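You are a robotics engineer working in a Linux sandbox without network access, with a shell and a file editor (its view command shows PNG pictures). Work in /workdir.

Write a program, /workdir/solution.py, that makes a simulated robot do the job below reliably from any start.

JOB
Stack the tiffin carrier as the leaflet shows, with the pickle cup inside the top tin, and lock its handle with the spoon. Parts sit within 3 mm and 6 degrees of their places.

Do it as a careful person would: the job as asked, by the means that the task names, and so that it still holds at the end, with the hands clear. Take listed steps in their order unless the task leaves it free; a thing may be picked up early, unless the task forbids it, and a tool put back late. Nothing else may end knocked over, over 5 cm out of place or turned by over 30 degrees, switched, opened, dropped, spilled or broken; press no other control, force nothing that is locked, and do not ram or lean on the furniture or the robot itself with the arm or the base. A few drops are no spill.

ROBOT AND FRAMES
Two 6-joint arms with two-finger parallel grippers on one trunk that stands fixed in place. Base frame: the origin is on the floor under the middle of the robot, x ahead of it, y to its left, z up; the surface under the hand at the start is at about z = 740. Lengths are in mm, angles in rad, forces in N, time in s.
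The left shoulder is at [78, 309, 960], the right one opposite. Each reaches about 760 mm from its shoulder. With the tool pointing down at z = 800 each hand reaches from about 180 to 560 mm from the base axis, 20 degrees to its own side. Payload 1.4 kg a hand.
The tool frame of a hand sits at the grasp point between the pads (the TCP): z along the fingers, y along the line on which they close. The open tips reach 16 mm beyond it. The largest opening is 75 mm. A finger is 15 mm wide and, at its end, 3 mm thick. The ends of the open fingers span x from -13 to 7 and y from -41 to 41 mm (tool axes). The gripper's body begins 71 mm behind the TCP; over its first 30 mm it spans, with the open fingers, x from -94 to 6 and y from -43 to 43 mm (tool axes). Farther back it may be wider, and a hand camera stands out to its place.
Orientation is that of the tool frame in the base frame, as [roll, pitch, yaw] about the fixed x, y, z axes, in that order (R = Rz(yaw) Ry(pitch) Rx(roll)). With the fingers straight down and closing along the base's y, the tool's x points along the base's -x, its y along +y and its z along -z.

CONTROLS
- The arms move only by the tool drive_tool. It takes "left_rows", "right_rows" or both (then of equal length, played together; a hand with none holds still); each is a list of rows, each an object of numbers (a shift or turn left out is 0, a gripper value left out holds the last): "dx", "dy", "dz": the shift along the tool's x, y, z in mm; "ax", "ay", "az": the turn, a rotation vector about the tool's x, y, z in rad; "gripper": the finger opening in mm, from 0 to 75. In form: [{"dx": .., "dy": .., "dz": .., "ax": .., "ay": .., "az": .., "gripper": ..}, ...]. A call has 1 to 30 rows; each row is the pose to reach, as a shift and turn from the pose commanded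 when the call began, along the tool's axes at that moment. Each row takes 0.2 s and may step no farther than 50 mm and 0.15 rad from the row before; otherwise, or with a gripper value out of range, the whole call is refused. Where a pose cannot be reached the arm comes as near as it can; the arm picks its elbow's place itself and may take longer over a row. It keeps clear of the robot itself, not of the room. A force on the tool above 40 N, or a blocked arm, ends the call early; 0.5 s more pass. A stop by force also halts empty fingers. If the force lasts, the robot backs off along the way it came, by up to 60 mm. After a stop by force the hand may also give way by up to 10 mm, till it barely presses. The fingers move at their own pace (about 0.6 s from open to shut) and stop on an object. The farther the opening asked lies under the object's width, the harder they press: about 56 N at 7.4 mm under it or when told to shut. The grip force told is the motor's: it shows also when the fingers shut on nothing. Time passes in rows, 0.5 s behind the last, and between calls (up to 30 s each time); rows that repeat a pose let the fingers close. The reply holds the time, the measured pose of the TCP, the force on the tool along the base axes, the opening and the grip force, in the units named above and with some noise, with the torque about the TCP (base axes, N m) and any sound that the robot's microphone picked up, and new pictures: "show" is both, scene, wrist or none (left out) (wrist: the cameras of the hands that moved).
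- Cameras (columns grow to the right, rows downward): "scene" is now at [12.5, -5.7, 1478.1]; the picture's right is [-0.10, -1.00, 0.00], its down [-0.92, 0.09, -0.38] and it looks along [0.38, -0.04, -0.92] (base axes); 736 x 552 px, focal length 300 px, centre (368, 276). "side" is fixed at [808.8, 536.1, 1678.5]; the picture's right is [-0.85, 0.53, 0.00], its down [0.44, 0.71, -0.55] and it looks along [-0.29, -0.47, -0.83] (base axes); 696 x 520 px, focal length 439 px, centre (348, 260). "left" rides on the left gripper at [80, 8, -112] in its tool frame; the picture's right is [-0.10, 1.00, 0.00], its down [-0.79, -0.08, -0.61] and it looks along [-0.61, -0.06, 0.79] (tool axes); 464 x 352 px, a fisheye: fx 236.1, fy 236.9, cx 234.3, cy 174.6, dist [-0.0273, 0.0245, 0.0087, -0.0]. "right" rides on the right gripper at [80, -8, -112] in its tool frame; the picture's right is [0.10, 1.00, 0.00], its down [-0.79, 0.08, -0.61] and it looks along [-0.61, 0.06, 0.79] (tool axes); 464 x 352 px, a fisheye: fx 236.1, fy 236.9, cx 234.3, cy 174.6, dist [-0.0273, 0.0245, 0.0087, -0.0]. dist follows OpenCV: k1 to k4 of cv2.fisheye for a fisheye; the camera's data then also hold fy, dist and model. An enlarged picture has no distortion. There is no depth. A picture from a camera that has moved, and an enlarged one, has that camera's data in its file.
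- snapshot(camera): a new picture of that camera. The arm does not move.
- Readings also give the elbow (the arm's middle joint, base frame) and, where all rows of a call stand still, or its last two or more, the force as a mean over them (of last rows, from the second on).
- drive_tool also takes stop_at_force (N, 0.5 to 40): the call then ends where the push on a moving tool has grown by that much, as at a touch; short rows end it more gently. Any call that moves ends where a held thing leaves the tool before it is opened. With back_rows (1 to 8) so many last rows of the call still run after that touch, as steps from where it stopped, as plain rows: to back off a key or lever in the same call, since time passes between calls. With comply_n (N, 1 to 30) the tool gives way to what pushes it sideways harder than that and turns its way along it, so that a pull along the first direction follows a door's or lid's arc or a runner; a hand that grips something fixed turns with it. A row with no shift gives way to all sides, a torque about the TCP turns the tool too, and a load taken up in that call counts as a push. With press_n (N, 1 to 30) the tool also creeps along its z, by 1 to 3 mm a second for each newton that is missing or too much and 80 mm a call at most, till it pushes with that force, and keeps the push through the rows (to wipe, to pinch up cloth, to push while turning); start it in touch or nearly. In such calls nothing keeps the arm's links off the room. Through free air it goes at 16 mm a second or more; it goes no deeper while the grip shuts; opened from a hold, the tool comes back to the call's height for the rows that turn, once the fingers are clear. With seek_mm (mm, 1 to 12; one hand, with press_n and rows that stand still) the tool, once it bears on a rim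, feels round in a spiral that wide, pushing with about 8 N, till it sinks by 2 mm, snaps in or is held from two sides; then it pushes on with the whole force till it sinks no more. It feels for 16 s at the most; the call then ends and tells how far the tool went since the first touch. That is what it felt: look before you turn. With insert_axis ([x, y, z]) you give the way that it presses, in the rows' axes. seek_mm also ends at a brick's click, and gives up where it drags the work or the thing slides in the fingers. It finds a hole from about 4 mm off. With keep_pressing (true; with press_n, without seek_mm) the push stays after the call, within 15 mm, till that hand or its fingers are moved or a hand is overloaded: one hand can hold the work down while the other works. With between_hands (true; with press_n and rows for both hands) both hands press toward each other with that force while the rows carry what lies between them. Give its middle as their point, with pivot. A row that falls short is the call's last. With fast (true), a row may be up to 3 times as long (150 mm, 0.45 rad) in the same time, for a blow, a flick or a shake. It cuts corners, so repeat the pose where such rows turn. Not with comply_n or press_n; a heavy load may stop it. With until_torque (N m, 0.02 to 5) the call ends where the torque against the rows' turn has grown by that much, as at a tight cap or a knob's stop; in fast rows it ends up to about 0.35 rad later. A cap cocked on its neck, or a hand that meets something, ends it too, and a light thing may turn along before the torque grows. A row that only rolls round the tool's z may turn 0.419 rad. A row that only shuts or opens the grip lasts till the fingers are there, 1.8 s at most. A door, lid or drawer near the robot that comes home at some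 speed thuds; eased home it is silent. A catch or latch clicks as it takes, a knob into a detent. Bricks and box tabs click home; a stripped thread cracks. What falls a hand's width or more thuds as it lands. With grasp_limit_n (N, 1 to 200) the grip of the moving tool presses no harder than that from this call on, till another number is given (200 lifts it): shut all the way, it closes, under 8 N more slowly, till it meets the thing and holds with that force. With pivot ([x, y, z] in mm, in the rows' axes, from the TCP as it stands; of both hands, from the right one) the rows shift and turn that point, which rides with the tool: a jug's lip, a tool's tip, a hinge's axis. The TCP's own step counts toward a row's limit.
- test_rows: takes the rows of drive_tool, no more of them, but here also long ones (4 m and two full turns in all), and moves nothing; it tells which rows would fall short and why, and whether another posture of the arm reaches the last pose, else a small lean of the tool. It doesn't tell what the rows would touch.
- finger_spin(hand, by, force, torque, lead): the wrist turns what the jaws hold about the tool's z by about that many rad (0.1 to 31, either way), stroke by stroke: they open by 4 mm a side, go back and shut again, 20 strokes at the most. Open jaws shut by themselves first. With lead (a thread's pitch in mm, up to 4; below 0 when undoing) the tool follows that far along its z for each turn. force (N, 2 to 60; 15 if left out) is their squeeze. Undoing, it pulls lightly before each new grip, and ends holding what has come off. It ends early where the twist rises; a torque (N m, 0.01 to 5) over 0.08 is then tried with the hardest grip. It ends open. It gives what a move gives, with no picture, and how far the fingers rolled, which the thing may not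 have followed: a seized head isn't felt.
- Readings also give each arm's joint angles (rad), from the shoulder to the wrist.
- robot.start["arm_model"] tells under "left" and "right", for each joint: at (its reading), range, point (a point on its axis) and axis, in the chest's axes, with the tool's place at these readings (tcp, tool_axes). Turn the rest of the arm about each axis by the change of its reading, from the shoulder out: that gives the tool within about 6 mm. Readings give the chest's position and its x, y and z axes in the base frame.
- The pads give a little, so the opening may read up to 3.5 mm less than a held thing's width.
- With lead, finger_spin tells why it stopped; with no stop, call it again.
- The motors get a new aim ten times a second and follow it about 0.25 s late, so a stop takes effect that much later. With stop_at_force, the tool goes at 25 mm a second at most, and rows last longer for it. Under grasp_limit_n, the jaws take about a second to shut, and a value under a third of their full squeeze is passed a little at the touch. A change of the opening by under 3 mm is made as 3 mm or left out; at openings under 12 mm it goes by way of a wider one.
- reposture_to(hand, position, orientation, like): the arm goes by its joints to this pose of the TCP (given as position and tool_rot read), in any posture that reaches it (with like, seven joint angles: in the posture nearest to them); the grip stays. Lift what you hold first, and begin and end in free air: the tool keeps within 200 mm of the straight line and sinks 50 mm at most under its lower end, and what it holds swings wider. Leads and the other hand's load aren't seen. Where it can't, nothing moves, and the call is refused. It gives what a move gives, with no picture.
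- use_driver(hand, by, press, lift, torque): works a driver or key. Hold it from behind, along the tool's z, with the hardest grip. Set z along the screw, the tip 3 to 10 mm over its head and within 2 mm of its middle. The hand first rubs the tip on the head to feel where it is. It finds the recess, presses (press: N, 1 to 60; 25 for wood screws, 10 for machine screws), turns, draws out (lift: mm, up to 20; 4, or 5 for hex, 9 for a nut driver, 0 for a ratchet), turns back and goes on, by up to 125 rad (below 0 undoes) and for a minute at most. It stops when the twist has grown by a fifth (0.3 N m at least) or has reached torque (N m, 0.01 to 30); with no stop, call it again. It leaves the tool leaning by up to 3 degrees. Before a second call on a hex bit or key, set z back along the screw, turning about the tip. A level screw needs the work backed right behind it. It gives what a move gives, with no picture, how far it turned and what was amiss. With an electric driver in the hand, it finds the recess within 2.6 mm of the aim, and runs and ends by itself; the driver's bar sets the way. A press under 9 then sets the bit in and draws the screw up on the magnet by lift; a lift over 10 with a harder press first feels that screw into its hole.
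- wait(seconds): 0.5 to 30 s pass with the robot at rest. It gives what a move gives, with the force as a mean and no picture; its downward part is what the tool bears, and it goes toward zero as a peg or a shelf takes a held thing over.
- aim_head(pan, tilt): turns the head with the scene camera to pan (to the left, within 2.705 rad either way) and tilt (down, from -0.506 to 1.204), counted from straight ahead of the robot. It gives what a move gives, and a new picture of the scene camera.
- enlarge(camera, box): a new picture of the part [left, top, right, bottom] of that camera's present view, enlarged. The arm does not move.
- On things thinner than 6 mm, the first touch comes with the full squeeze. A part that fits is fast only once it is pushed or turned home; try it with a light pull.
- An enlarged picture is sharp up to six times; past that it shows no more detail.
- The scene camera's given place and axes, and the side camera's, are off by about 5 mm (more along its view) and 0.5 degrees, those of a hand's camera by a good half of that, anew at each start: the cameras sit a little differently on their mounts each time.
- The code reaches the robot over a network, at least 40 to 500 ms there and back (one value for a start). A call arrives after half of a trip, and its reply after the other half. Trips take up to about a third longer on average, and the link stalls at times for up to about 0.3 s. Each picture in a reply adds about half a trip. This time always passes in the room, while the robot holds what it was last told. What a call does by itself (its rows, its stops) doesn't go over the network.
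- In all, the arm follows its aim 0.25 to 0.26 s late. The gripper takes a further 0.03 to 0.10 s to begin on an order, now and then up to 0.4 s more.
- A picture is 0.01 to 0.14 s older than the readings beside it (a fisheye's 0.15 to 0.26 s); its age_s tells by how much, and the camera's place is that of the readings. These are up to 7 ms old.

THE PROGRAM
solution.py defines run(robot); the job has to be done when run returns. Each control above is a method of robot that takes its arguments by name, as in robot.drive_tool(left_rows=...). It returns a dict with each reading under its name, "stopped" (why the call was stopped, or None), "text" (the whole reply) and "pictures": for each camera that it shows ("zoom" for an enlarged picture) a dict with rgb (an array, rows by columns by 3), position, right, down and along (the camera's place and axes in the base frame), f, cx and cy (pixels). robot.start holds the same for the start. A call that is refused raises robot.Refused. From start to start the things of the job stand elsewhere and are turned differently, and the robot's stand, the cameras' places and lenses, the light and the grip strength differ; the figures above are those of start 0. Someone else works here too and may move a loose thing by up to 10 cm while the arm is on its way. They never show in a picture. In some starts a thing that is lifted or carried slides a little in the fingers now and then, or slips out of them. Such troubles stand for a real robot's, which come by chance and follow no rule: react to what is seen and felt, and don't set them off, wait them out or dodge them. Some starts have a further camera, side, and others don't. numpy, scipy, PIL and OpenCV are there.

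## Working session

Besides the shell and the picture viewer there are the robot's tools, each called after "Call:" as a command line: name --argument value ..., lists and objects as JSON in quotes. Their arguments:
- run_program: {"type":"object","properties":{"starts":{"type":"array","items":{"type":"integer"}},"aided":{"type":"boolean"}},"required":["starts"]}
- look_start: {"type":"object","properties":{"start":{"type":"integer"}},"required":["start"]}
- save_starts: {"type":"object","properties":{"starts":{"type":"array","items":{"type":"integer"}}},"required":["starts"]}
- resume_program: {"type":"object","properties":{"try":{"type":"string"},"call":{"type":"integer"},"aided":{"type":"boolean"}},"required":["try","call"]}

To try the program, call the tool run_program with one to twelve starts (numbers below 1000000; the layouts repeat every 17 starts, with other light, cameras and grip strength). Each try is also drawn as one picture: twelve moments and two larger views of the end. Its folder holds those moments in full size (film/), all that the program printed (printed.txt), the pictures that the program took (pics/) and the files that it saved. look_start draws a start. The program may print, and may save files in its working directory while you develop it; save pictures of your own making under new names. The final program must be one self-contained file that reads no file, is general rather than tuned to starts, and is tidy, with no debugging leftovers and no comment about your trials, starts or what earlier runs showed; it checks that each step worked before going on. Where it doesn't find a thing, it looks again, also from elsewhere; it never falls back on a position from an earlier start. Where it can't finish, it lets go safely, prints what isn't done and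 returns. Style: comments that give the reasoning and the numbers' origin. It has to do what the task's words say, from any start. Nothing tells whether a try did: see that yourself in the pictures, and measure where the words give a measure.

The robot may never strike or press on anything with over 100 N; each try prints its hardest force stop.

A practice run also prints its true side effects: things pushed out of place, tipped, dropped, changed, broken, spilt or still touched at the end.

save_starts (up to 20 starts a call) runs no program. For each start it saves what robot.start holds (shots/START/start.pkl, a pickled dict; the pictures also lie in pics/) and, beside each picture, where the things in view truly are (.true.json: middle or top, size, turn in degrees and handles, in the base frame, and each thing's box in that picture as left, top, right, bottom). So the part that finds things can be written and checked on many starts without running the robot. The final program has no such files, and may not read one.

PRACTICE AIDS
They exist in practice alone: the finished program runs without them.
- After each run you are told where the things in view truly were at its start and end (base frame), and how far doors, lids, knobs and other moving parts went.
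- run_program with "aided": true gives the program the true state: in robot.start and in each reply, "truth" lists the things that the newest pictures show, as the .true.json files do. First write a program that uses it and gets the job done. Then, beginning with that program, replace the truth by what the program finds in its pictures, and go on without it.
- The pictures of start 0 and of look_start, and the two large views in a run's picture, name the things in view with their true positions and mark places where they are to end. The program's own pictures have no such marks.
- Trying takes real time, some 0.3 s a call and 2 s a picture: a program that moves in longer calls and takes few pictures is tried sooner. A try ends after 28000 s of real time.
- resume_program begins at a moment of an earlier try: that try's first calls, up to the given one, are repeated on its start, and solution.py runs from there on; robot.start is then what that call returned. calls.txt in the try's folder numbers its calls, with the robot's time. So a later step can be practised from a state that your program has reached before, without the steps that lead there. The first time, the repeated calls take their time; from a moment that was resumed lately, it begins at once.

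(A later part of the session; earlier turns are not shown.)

```bash
cd /workdir; wc -l src/*
```

```text
   176 src/10_geom.py
   581 src/20_vision.py
   356 src/30_plan.py
   230 src/40_arm.py
   307 src/50_bench.py
   647 src/60_job.py
  2297 total
```

```bash
cd /workdir; cat src/60_job.py
```

```text
# --------------------------------------------------------------------- job

# Ways to a goal are lists of stops: a shift from it, in its axes laid level, and the mm allowed.
ON_TO_TABLE = [(48 * Z, np.inf), (14 * Z, 2.5)]

# Held by its shank, the spoon goes in till the fingers near the handle, 49 mm short of home.
# Its tip comes over the handle's end 102 mm before that, and to the first post 91 mm before.
THREADED = pose((49, 0, 1.2), ON_REST[:3, :3])  # from its seat, in the middle of the window
THREADING = [(149 * X + 6 * Z, np.inf), (110 * X + 2 * Z, 1.0), (95 * X, 0.7), (84 * X, 1.3),
             (65 * X, 1.8), (33 * X, 2.5), (0 * X, 2.5)]
# In the frame's axes, where the left hand looks on meanwhile: so that it hides nothing from the
# head, and sees the shank against the table, from 50 degrees further round.
WITNESS = pose((-62, 43, 318), tool_axes(-20 * DEG, 36 * DEG, 40 * DEG))
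# With its bowl level the spoon stands on an edge of its shank, and would roll 15 degrees to a
# flat. So it is left just short of level, leaning on the windows' sides.
LEANING = rot(2.7 * DEG * X)
CUP_SQUEEZE = 20  # N; the thin cup would give under the full grip


def way_down(kind, z):
    """The way to a seat at height z in the frame."""
    clear = POST_TOP - z  # how high the part must be held to pass over the posts
    if kind == "lid":
        # It passes the posts by under 2 mm, so it comes in between them from the far side,
        # where its round edge finds the gap. Its plug is 18 mm deep, and tight for the last 8.
        return [(62 * Y + 48 * Z, np.inf), (26 * Y + 26 * Z, 2.0), (23 * Z, 1.0), (12 * Z, 2.5)]
    if kind == "tin":  # its foot passes the posts' tips, then its lugs, 29 mm up, take them
        stops = [(clear + 28, np.inf), (clear + 6, 0.9), (clear - 18, 1.5),
                 *[(h, 2.0) for h in np.arange(clear - 55, 25, -50)], (9, 1.5)]
    elif kind == "cup":  # no seat centres it, so it is steered till it stands
        stops = [(clear + 12, np.inf), (50, 2.0), (22, 1.5), (5, 1.2), (-1.5, 0.7)]
    else:
        stops = [(clear + 28, np.inf), (clear + 5, 0.8), (clear - 8, 1.8), (6, 1.8)]
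    return [(height * Z, slack) for height, slack in stops]


def in_base_axes(stops, goal):
    return [(rot(Z * yaw_of(goal)) @ shift, slack) for shift, slack in stops]


class Move:
    """One way to bring a part to a goal, and what it costs; its stops are in the base axes."""

    def __init__(self, cost=np.inf, part=None, hand=None, grasp=None, goal=None):
        self.cost, self.part, self.hand, self.grasp, self.goal = cost, part, hand, grasp, goal
        self.stops, self.stacking = ON_TO_TABLE, False

    @property
    def lift(self):
        """How far the part is first raised; one that sits badly goes back to its first stop."""
        if self.stacking and self.part.distance(self.goal) < 40:
            return Z * (self.stops[0][0][2] + self.goal[2, 3] - self.part.place[2, 3])
        return Z * (48 if self.part.kind == "frame" else 30)  # the heavy frame sags

    def has_route(self, solids):
        tool = self.grasp.tool
        return route(self.hand, shifted(self.part.place @ tool, self.lift),
                     shifted(self.goal @ tool, self.stops[0][0]),
                     laden_balls(self.grasp.width, self.part.kind, inv(tool)), solids) is not None


def cheapest(moves):
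    return min(moves, key=lambda move: move.cost, default=Move())


class Job:
    def __init__(self, robot):
        self.rig = Rig(robot)
        self.arms = self.rig.arms
        self.bench = Bench(self.rig)
        self.site = None
        self.repeats = 0  # of the last touch on this part: pressing a lid, levelling the spoon
        self.tried = []  # the grasps used on this layer; a retry rather takes another

    # Planning

    def arrivals(self, kind, goal, solids, stops):
        """For each hand and family of grasps: (cost, grasp) for setting a part down at goal."""
        entry = np.array([shift for shift, _ in stops])
        watched = shifted(goal, entry[1])
        # The share of its edges that the gripper may well hide from the head camera.
        bearable = {"lid": 0.55, "cup": 1.0}.get(kind, 0.4)

        def further_cost(hand, grasp):
            tool = watched @ grasp.tool
            bodies = [apply(tool, body) for body in gripper_bodies(grasp.width)]
            drawn = Drawn(kind, watched, self.bench.plan.view, bodies + link_bodies(hand, tool))
            hidden = (1 - len(drawn.pixels) / drawn.total) / bearable
            return grasp.cost + hidden**4 if hidden < 1.25 else np.inf

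        return {(hand, family): found for hand in self.arms for family, found
                in best_by_family(hand, kind, goal, solids, entry, further_cost).items()}

    def direct_moves(self, part, goal, arrivals, solids):
        """The moves to goal in a single grasp, best first."""
        moves = []
        for hand in self.arms:
            for family, (cost, grasp) in best_by_family(hand, part.kind, part.place, solids).items():
                if (hand, family) in arrivals:
                    more, twin = arrivals[hand, family]
                    more += 1.5 * self.tried.count((part.kind, hand, family))
                    moves.append(Move(cost + more, part, hand, grasp,
                                      goal @ twin.tool @ inv(grasp.tool)))
        return sorted(moves, key=lambda move: move.cost)

    def move_aside(self, part, site, onward):
        """The best move to a free spot; onward(place) is the cost of going on from there."""
        bench = self.bench
        solids = bench.solids(part)
        hands = [hand for hand in self.arms if best_by_family(hand, part.kind, part.place, solids)]

        def awkwardness(spot):  # an arm is most at ease about 330 mm ahead of its foot
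            return min((norm(spot - ARM_FOOT[hand] * [1, 0.8, 0] - [330, 0, TABLE])
                        for hand in hands), default=0)

        spots, best = [], Move()
        for spot in sorted(bench.free_spots(part, site), key=awkwardness):
            if len(spots) >= 8 or best.cost < 4 + 2 * len(spots):
                break
            if all(norm(spot - other) > 60 for other in spots):
                spots.append(spot)
                for yaw in [0] if part.kind in ROUND else np.arange(-180, 0, 30) * DEG:
                    goal = level(spot, yaw) @ (OFF_REST if part.kind == "spoon" else np.eye(4))
                    arrivals = self.arrivals(part.kind, goal, solids, ON_TO_TABLE)
                    move = cheapest(self.direct_moves(part, goal, arrivals, solids))
                    if move.cost < best.cost:
                        move.cost += onward(goal)
                    if move.cost < best.cost and move.has_route(solids):
                        best = move
        return best

    def move_toward(self, part, goal, stops):
        """The move to goal, or to a spot where the part can be taken anew if that is easier."""
        solids, stacking = self.bench.solids(part), stops is not ON_TO_TABLE
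        stops = in_base_axes(stops, goal)
        arrivals = self.arrivals(part.kind, goal, solids, stops)
        direct = Move()
        for move in self.direct_moves(part, goal, arrivals, solids)[:12]:
            move.stops, move.stacking = stops, stacking
            if move.has_route(solids):
                direct = move
                break
        if direct.cost < 10:
            return direct
        detour = self.move_aside(part, goal, lambda place: 3 + cheapest(self.direct_moves(
            Part(part.kind, place), goal, arrivals, solids)).cost)
        return cheapest([direct, detour])

    def blockers(self, site):
        """Loose parts so near the site that the frame, or later the hand, would lack room."""
        room = {"tin": 150, "lid": 140, "cup": 125, "handle": 165, "spoon": 0}
        return [part for part in self.bench.loose if part.distance(site) < room[part.kind]]

    def choose_site(self):
        """Where to stack: in reach of both hands, with the posts square to the head's sight.

        The camera judges depth worst, and that way the posts' tapered tips forgive the most.
        """
        bench = self.bench
        spoons = bench.parts_of("spoon")
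        fixed = bench.fixtures + [solid for spoon in spoons
                                  for solid in part_solids("spoon", spoon.place)]

        def cost(site):
            x, y, _ = foot = site[:3, 3]
            low = min(solid.distance(foot + Z * 15) for solid in fixed)
            high = min(solid.distance(foot + Z * 200) for solid in bench.fixtures)
            reach = np.hypot(x - 60, abs(y) + 300)  # of the farther arm
            return ((max(reach - 410, 0) / 22) ** 2 + (max(350 - x, 0) / 20) ** 2
                    + (max(110 - low, 0) / 27) ** 4 + (max(200 - high, 0) / 15) ** 2
                    + 2.5 * len(self.blockers(site)))

        def spoon_cost(site, spoon):
            """Of fetching it from between the robot's plate and the stack, with room to spare."""
            site = shifted(site, -12 * X)
            solids = [plate_moved(10)] + [solid for kind, z in [("frame", 0), *LAYERS]
                                          for solid in part_solids(kind, shifted(site, Z * z))]
            goal = site @ SPOON_SEAT @ THREADED
            arrivals = self.arrivals("spoon", goal, solids, in_base_axes(THREADING, goal))
            return min(cheapest(self.direct_moves(spoon, goal, arrivals, solids)).cost, 40)

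        best, least = None, np.inf
        for site in sorted((bench.facing_head(np.array([x, y, TABLE]))
                            for x in range(320, 500, 10) for y in range(-140, 141, 10)), key=cost):
            if cost(site) < least - 2:  # no way with the spoon costs less than that
                total = cost(site) + sum(spoon_cost(site, spoon) for spoon in spoons)
                if total < least:
                    best, least = site, total
        return best

    # Looking

    def edge_on(self, arm, part):
        """Whether a strong lean has brought the hand's camera down to the plane of the rim."""
        sight = self.rig.camera(arm.hand)[:3, 3] - apply(part.place, Z[None] * HEIGHT["tin"])[0]
        return part.kind == "tin" and unit(sight) @ part.place[:3, 2] < np.sin(8 * DEG)

    def sight_part(self, arm, part, span):
        """Learns from the hand's camera where the tool truly is against a standing part."""
        if self.edge_on(arm, part):
            return
        hiding = arm.bodies(fingers_only=True)
        if arm.load:
            hiding.append(Part(arm.load.kind, arm.tool @ arm.load.in_hand).body)
        view = self.rig.enlarged(arm.hand, part.body, span / 2 + 4)
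        spread, turn = FREE, 8 * DEG
        if span < 20:  # from right above, these two show less than they did at the first look
            spread, turn = {"frame": (spreads(10, 6, 0.5, 0.5), 0),
                            "handle": (spreads(10, 6, 2, 3), 3 * DEG)}.get(part.kind, (spread, turn))
        fit = locate(self.bench.model(part, close=True), part.place, view, span, spread, turn,
                     self.bench.hiders(part), hiding)
        if not (fit.good and arm.seen_at(part.place @ inv(fit.place) @ arm.tool)):
            raise Setback(f"the {part.kind} isn't where it was")

    def sight_load(self, arm):
        """Learns from the hand's camera how the load sits in the fingers."""
        load = arm.load
        if arm.opening < load.grasp.width / 2:
            raise Setback(f"the {load.kind} has slipped out")
        part = Part(load.kind, arm.tool @ load.in_hand)
        # The cup's rim shows well only against the table, so it is taken to sit as it was gripped.
        if part.kind != "cup" and not self.edge_on(arm, part):
            view = self.rig.enlarged(arm.hand, part.body, 10)
            fit = locate(part.kind, part.place, view, 14, turn=14 * DEG,
                         bodies=arm.bodies(fingers_only=True))
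            if fit.good and (fit.share > 0.7 or apart(fit.place, part.place) < 8):
                load.in_hand = inv(arm.tool) @ fit.place

    def watch(self, arm, arrived, stacking):
        """Learns where the load truly is, and the frame if stacking.

        On arrival the tool may be some centimetres off; after that it strays but little.
        """
        load, bench = arm.load, self.bench
        span, spread = (32, spreads(20, 6, 4, 5)) if arrived else (10, spreads(10, 2.5, 1.5, 3))
        # The head camera judges the height and tilt of small parts poorly. Past the cup and the
        # handle, the hand's own camera sees the stack; the spoon has the other hand as a witness.
        by_hand = stacking and load.kind in ("cup", "handle")
        witnessed = stacking and load.kind == "spoon"
        if arrived or by_hand:
            self.sight_load(arm)
        if by_hand:
            self.sight_part(arm, bench.stack[-1], span)
            if load.kind == "cup":
                return
            spread = spreads(10, 0.8, 0.4, 5)
        part = Part(load.kind, arm.tool @ load.in_hand)
        points = np.vstack([part.body, bench.frame.body]) if stacking else part.body
        view = self.rig.enlarged("scene", points, span)
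        riders = [apply(inv(part.place), body) for body in arm.bodies()]
        # With a post behind the hand, a search for the frame's turn would go astray.
        fit = locate(bench.model(part), part.place, view, span, spread,
                     0 if part.kind == "frame" else 9 * DEG, riders + bench.hiders(part))
        sure = fit.good
        if witnessed and fit.share > 0.5:  # two views make up for how little each shows
            fit = self.witness(fit.place, view, riders, arrived)
            sure = fit.share > 0.5
        if not (sure and arm.seen_at(fit.place @ inv(load.in_hand))):
            if arrived:
                raise Setback(f"the {load.kind} isn't seen in the hand")
            self.watch(arm, True, stacking)  # it may have slid in the fingers
        elif stacking:
            hands = [body for each in self.arms.values() for body in each.bodies()]
            fit = locate("frame", bench.frame.place, view, 8, spreads(4, 0.01, 0.001, 0.6), 0,
                         bench.hiders(bench.frame), hands + [Part(load.kind, fit.place).body])
            if fit.share > 0.6 and fit.seen > 0.15:
                bench.frame.place = fit.place
            elif arrived and fit.share < 0.4:
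                raise Setback("the frame isn't where it was")

    def post_witness(self):
        """Brings the left hand's camera to the stack, and learns its pose from the handle."""
        arm, bench = self.arms["left"], self.bench
        arm.travel(bench.frame.place @ WITNESS, bench.solids(), 75)
        self.sight_part(arm, bench.stack[-1], 40)
        arm.glide(bench.frame.place @ WITNESS)
        self.sight_part(arm, bench.stack[-1], 12)

    def witness(self, place, head_view, riders, unsure):
        """The spoon's pose by the head's view and the left hand's together."""
< truncated lines 283-334 >
...   Returns the goal, which goes with the frame if that is nudged on the way.
        """
        load, frame = arm.load, self.bench.frame
        stood = frame.place
        # What counts is the end that goes in first, across the way that it goes.
        spoon = load.kind == "spoon"
        lead, way = pose(-100 * X * spoon), goal[:3, 0] if spoon else Z
        for index, (shift, slack) in enumerate(stops):
            stop = inv(stood) @ shifted(goal, shift)
            for _ in range(6):
                arm.glide(frame.place @ stop @ inv(load.in_hand), 7, slack * (1 - 0.35 * spoon), way)
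                self.watch(arm, False, stacking)
                miss = apart(arm.tool @ load.in_hand @ lead, frame.place @ stop @ lead, way)
                # Once it is lined up, a wide miss means that it is caught, and mustn't be forced.
                caught = index > 0 and miss > 5.5 or frame.distance(stood) > 9
                if miss < 1.3 * slack or caught:
                    break
            if miss > 3 * slack or caught:
                raise Setback(f"the {load.kind} doesn't line up with its place")
        return frame.place @ inv(stood) @ goal

    def carry(self, move):
        """Takes the part to its goal and lets it go there."""
        kind, stacking = move.part.kind, move.stacking
        arm = self.close_on(move, CUP_SQUEEZE if kind == "cup" else 200)
        arm.glide(shifted(arm.tool, move.lift))
        self.sight_load(arm)
        outside = shifted(move.goal, move.stops[0][0]) @ inv(arm.load.in_hand)
        arm.travel(outside, self.bench.solids(move.part))
        if kind == "spoon" and stacking:
            self.thread(arm, move, outside)
            return
        self.watch(arm, True, stacking)
        goal = self.guide(arm, move.goal, move.stops[1:], stacking)
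        if move.stops[-1][0][2] > 0:  # the soft arm aims a little too low, so that it surely stands
            arm.glide(shifted(goal, -2.5 * Z) @ inv(arm.load.in_hand), stride=4)
        if stacking and kind == "lid":
            self.press_lid(arm)
        self.let_go(arm, outside)
        if not stacking:
            move.part.place = move.goal
            if kind != "frame":
                self.bench.loose.append(move.part)

    def thread(self, arm, move, outside):
        """Puts the spoon through the first window, and tips it till it all but hangs there."""
        self.post_witness()
        self.watch(arm, True, False)
        # By the head alone, the tip may be some millimetres nearer to the handle than it seems.
        before = move.stops[1][0] + 6 * move.goal[:3, 0]
        arm.glide(shifted(move.goal, before) @ inv(arm.load.in_hand))
        arm.way_out = arm.reading_for(outside)
        self.watch(arm, True, True)
        self.guide(arm, move.goal, move.stops[1:], True)
        window = self.bench.frame.place @ pose((POST_X, 0, SILL + WINDOW / 2))
        arm.load.origin = arm.way_out = None
        arm.glide(window @ pose(0 * Z, rot(12 * DEG * Y)) @ inv(window) @ arm.tool, 7)
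        self.let_go(arm)

    def centre_cup(self, cup):
        """Shifts the cup to the middle of its tin, just off the floor."""
        goal, solids = matched("cup", self.bench.seat(), cup.place), self.bench.solids()

        def further_cost(hand, grasp):
            return grasp.cost + strain(hand, (goal @ grasp.tool @ grasp.way_in)[None],
                                       gripper_balls(grasp.opening), solids)[0]

        move = cheapest(
            Move(cost + 1.5 * self.tried.count(("cup", hand, family)), cup, hand, grasp, goal)
            for hand in self.arms for family, (cost, grasp)
            in best_by_family(hand, "cup", cup.place, solids, None, further_cost).items())
        if move.part is None:
            raise Setback("the fingers have no room round the cup")
        arm = self.close_on(move, CUP_SQUEEZE)
        arm.glide(shifted(arm.tool, 6 * Z))
        self.guide(arm, goal, way_down("cup", 0)[-2:], True)
        self.let_go(arm, shifted(arm.tool, 80 * Z))

    def press_lid(self, arm):
        """A lid takes up to 25 N; the joints' friction may add to that, so a retry is harder."""
        self.repeats += 1
        arm.load.origin = None  # pulling it out now would lift the tin with it
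        arm.press_down(27 if self.repeats == 1 else 35)

    def let_go(self, arm, away=None):
        grasp, arm.load = arm.load.grasp, None
        arm.grip(grasp.opening)
        arm.glide(shifted(arm.tool @ grasp.way_in[1], 8 * Z), 15)
        if away is not None and away[2, 3] > arm.tool[2, 3]:
            arm.glide(away, 20)

    # The steps

    def prepare(self):
        for arm in self.arms.values():
            sure = arm.measure_mount()
            self.park(arm)
            if not sure:
                arm.measure_mount()
        self.bench.first_survey()
        self.search("spoon")  # it bears on the site
        self.site = self.choose_site()

    def set_out_frame(self):
        """One move toward having the frame stand on the site; tells if it already does."""
        site, frame = self.site, self.bench.frame
        shift, turn = offset(site, frame.place)
        if norm(shift) < 20 and norm(turn) < 12 * DEG:
            return True
        moves = [self.move_aside(part, site, lambda place: 0) for part in self.blockers(site)]
        move = cheapest(moves or [self.move_toward(frame, site, ON_TO_TABLE)])
        if move.part is None:
            raise Setback("no way to move the frame into reach")
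        self.carry(move)
        return False

    def search(self, kind):
        """The loose parts of a kind. The hands look for any that the head can't see."""
        bench = self.bench
        bench.find_loose()
        for hand, y in (("right", -40), ("left", 190), ("right", -300), ("left", 450)):
            if not bench.parts_of(kind):
                arm = self.arms[hand]
                arm.travel(pose((255, y, 985), tool_axes(0, -10 * DEG)), bench.solids(), 75)
                # The readings leave the camera some degrees off; a known part tells by how much.
                known = [part for part in bench.loose + (bench.stack[-1:] or [bench.frame])
                         if part.kind != "cup"]
                for part in sorted(known, key=lambda part: part.distance(arm.tool))[:3]:
                    with contextlib.suppress(Setback):
                        self.sight_part(arm, part, 36)
                        break
                bench.find_under(hand, kind)
                self.park(arm)
        return bench.parts_of(kind)

    def add_layer(self, tried):
        """One move toward having the next layer seated; tells if it already is."""
        bench = self.bench
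        kind, z = LAYERS[len(bench.layers)]
        top = bench.next_layer() if tried else None
        if top and bench.accept(top):
            self.repeats, self.tried = 0, []
            return True
        if top and kind == "cup":
            self.centre_cup(top)
            return False
        if tried and not top and bench.cup_has_slid():
            return False
        parts = [top] if top else self.search(kind)
        if not top and not bench.layers and not self.set_out_frame():
            return False
        seat, stops = bench.seat(), way_down(kind, z)
        move = cheapest(self.move_toward(part, seat, stops) for part in parts)
        if move.part is None:
            raise Setback(f"no {kind} is in view and in reach")
        if top and kind == "lid" and top.place[2, 3] < seat[2, 3] + 11 and tilt_of(top.place) < 5 * DEG:
            arm = self.close_on(move)  # it is in the tin, but not home
            self.press_lid(arm)
            self.let_go(arm, shifted(arm.tool, seat[:3, :3] @ stops[0][0]))
        else:
            self.carry(move)
        return False

    def lock(self, tried):
        """One move toward having the spoon through both posts; tells if it already is."""
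        bench = self.bench
        spoon, seat = tried and bench.spoon_in_posts(), bench.spoon_seat()
        if not spoon:
            move = cheapest(self.move_toward(spoon, seat @ THREADED, THREADING)
                            for spoon in self.search("spoon"))
            if move.part is None:
                raise Setback("the spoon isn't in view and in reach")
            self.carry(move)
            return False
        lie = inv(seat) @ spoon.place
        move = cheapest(Move(cost, spoon, "right", grasp, seat) for cost, grasp in best_by_family(
            "right", "bowl", spoon.place, bench.solids(), None, own_cost).values())
        # The windows leave it 1.3 mm of play to each side, which counts toward the 3 mm allowed.
        if abs(lie[0, 3]) < 1.6 and abs(lie[1, 3]) < 2.2 and norm(lie[1:3, 0]) < 2.5 * DEG:
            if abs(roll_of(lie)) < 4.4 * DEG:
                return True
            self.repeats += 1
            if self.repeats > 7 or move.part is None:
                print("The handle is locked, but the spoon's bowl isn't level.")
                return True
        if move.part:
            self.slide_home(move)
        elif lie[0, 3] > 25:
            self.roll_spoon(spoon)
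        else:
            raise Setback("the spoon's bowl isn't in reach")
        return False

    def roll_spoon(self, spoon):
        """Takes the hanging spoon by its neck, and rolls it toward where its bowl can be pinched."""
        wrong = roll_of(spoon.place) - roll_of(THREADED)
        turn = np.clip(-wrong, -35 * DEG, 35 * DEG)
        grasp = Grasp("spoon", "neck", 42 * X, 9, np.pi, 20 * DEG, 0, wrong + turn / 2, (4.5, 22))
        move = Move(0, spoon, "right", grasp, spoon.place @ pose(0 * X, rot(turn * X)))
        arm = self.close_on(move)
        arm.load.origin = None
        arm.glide(move.goal @ inv(arm.load.in_hand))
        self.let_go(arm)

    def slide_home(self, move):
        """Steers the spoon into the second post, pinching its bowl so lightly that it pivots."""
        arm, seat = self.close_on(move, 8), self.bench.spoon_seat
        arm.load.origin = None
        post = POST_X - SPOON_SEAT[0, 3]

        def lying():
            return inv(seat()) @ arm.tool @ arm.load.in_hand

        # Laid level, it no longer tips the handle, and shows to the left hand under the arch.
        arm.glide(seat() @ pose(lying()[0, 3] * X, LEANING) @ inv(arm.load.in_hand), 7)
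        self.post_witness()
        self.watch(arm, True, True)
        rolled = rot(roll_of(lying()) * X)  # kept as it is: between the fingers it shows poorly
        # It rides on the first sill like a lever. Once it lies level, that sill's height is
        # known; then its tip is aimed at the second window, which it meets 23 mm short of home.
        sill, home = 0.0, -1.3  # the opening fingers draw it back by that much
        for stops in ([(47, 2.2)], [(29, 0.8), (16, 1.6), (home, 1.6)]):
            goal = (seat() @ pose((post, 0, sill), rot(Y * (1 - sill) / (2 * POST_X)))
                    @ pose(-post * X, rolled))
            self.guide(arm, goal, [(short * goal[:3, 0], slack) for short, slack in stops
                                   if short < lying()[0, 3] + 9], True)
            here = lying()
            sill = np.clip(here[2, 3] + here[2, 0] * (post - here[0, 3]), -1.5, 1.5)
        for _ in range(3):
            short = lying()[0, 3] - home
            if abs(short) < 0.7:
                break
            arm.glide(shifted(arm.tool, -short * seat()[:3, 0]), slack=0.5, loose=0 * Z)
            self.watch(arm, False, True)
        # The shank meets the windows' sides when the bowl is 2.1 mm off the middle.
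        across = apply(lying(), BOWL * X[None])[0, 1]
        arm.glide(shifted(arm.tool, -(3.5 + across) * seat()[:3, 1]), 2)
        self.let_go(arm)

    def recover(self):
        """Sets down whatever is held where it came from, and frees the hands."""
        arms = sorted(self.arms.values(), key=lambda arm: bool(arm.load))
        for arm in arms:
            load = arm.load
            if load and (load.origin is None or arm.opening < load.grasp.width / 2):
                arm.load = None
                arm.grip(load.grasp.opening)
            arm.back_out()
            safe = TABLE + POST_TOP + (55 if arm.load else 25)
            if arm.tool[2, 3] < safe or not arm.aim_is_sure:
                near = bool(self.bench.frame) and self.bench.frame.distance(arm.tool) < 130
                arm.rise_to(max(safe * near, arm.tool[2, 3] + (15 if near else 45)))
            if arm.load:
                self.park(arms[0])
                tool = load.origin @ inv(load.in_hand)
                frame = self.bench.frame if load.kind == "frame" else None
                arm.travel(shifted(tool, Z * 45), self.bench.solids(frame))
                arm.shift, arm.skew = offset(load.origin_reading, load.origin @ load.grasp.tool)
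                arm.glide(shifted(tool, Z * (30 if frame else 12)), slack=1.0)
                arm.follow([arm.reading_for(shifted(tool, -Z * 2))], 5, stop_at_force=15)
                self.let_go(arm)
                arm.rise_to(arm.tool[2, 3] + 30)

    def achieve(self, step):
        """Repeats a step, with a new look before each move, till it finds itself done."""
        setbacks, upset = 0, False
        for tries in range(20):
            try:
                if upset:
                    self.recover()
                    upset = False
                if tries:
                    for arm in self.arms.values():
                        self.park(arm)
                    self.bench.find_frame()
                if step(tries > 0):
                    return
            except (Setback, self.rig.robot.Refused) as setback:
                setbacks, upset = setbacks + 1, True
                if setbacks == 7:
                    raise
                print("Trying again:", setback)
        raise Setback("too many tries")

    def finish(self):
        while len(self.bench.layers) < len(LAYERS):
            self.achieve(self.add_layer)
        self.achieve(self.lock)

    def give_up(self):
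        """Frees and parks the hands. What can't be put back is lowered till it stands."""
        troubles = (Setback, self.rig.robot.Refused)
        with contextlib.suppress(*troubles):
            self.recover()
        for arm in self.arms.values():
            with contextlib.suppress(*troubles):
                if arm.load:
                    down = shifted(arm.reading, Z * (TABLE - arm.tool[2, 3]))
                    arm.follow(straight(arm.reading, down), 5, stop_at_force=12)
                    self.let_go(arm)
                self.park(arm)


def run(robot):
    job = None
    try:
        job = Job(robot)
        job.prepare()
        job.finish()
    except (Setback, robot.Refused) as setback:
        if job:
            job.give_up()
        left = [kind for kind, _ in LAYERS[len(job.bench.layers) if job else 0:]] + ["spoon"]
        print(f"Not done, as {setback}. Still to go on: {', '.join(left)}.")
```

```bash
cd /workdir; sed -n 278,338p src/60_job.py
```

```text
        arm.glide(bench.frame.place @ WITNESS)
        self.sight_part(arm, bench.stack[-1], 12)

    def witness(self, place, head_view, riders, unsure):
        """The spoon's pose by the head's view and the left hand's together."""
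        spoon = Part("spoon", place)
        bodies = [apply(place, body) for body in riders + self.bench.hiders(spoon)]
        view = self.rig.enlarged("left", spoon.body, 25 if unsure else 12)
        fingers = self.arms["left"].bodies(fingers_only=True)
        sights = [("spoon", head_view, bodies), ("spoon shank", view, bodies + fingers)]
        return triangulate(place, sights, 16 if unsure else 6,
                           spreads(20, 10, 5, 5, roll=6 if unsure else 0.05))

    # Handling

    def park(self, arm):
        """Takes the arm out of the head camera's sight, but not beyond the table's edge."""
        side = np.sign(ARM_FOOT[arm.hand][1])
        edge = abs(self.bench.table[3 if side > 0 else 2])
        swing = side * np.arcsin(np.clip((edge - 335) / 304, 0.2, 0.9))
        tool = pose(ARM_FOOT[arm.hand] + rot(Z * swing) @ (200, 0, 30), tool_axes(swing, 0))
        if apart(arm.tool, tool) > 25:
            arm.travel(tool, self.bench.solids())

    def close_on(self, move, squeeze=200):
        """Comes down on the part by the hand's camera, and grips it."""
        arm, part, grasp = self.arms[move.hand], move.part, move.grasp
        self.tried.append((part.kind, move.hand, grasp.family))
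        first, over, around = part.place @ grasp.tool @ grasp.way_in
        arm.travel(first, self.bench.solids(), grasp.opening)
        self.bench.forget(part)  # whatever happens now, it will have to be looked for anew
        landmark = part.kind == "cup" and self.bench.tin_round(part) or part
        self.sight_part(arm, landmark, 36)
        for stop, slack in ((over, 2.0), (around, 1.2)):
            arm.way_out, reading = arm.reading, arm.reading_for(stop)
            if apart(reading, off_plate(reading[None], arm.opening)[0]) > 3 * slack:
                raise Setback("the robot's plate is in the way")
            for _ in range(5):
                arm.glide(stop, slack=slack, loose=0 * Z)
                self.sight_part(arm, landmark, 10)
                if apart(arm.tool, stop) < 1.3 * slack:
                    break
            if apart(arm.tool, stop) > 3.5 * slack:
                raise Setback(f"the fingers don't get round the {part.kind}")
        arm.grip(0, grasp_limit_n=squeeze)
        if not grasp.width / 2 < arm.opening < grasp.width + 4:
            arm.grip(grasp.opening)
            raise Setback(f"the fingers missed the {part.kind}")
        arm.load, arm.way_out = Load(part.kind, grasp, part.place, arm.reading_for(around)), None
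        # What the tool was off its mark stays, save along the line on which the fingers close.
        arm.load.in_hand = shifted(arm.load.in_hand, (inv(arm.tool) @ around)[:3, 3] * [1, 0, 1])
        return arm

    def guide(self, arm, goal, stops, stacking):
        """Brings the load through its stops, looking and correcting at each.

        Returns the goal, which goes with the frame if that is nudged on the way.
        """
        load, frame = arm.load, self.bench.frame
        stood = frame.place
        # What counts is the end that goes in first, across the way that it goes.
```

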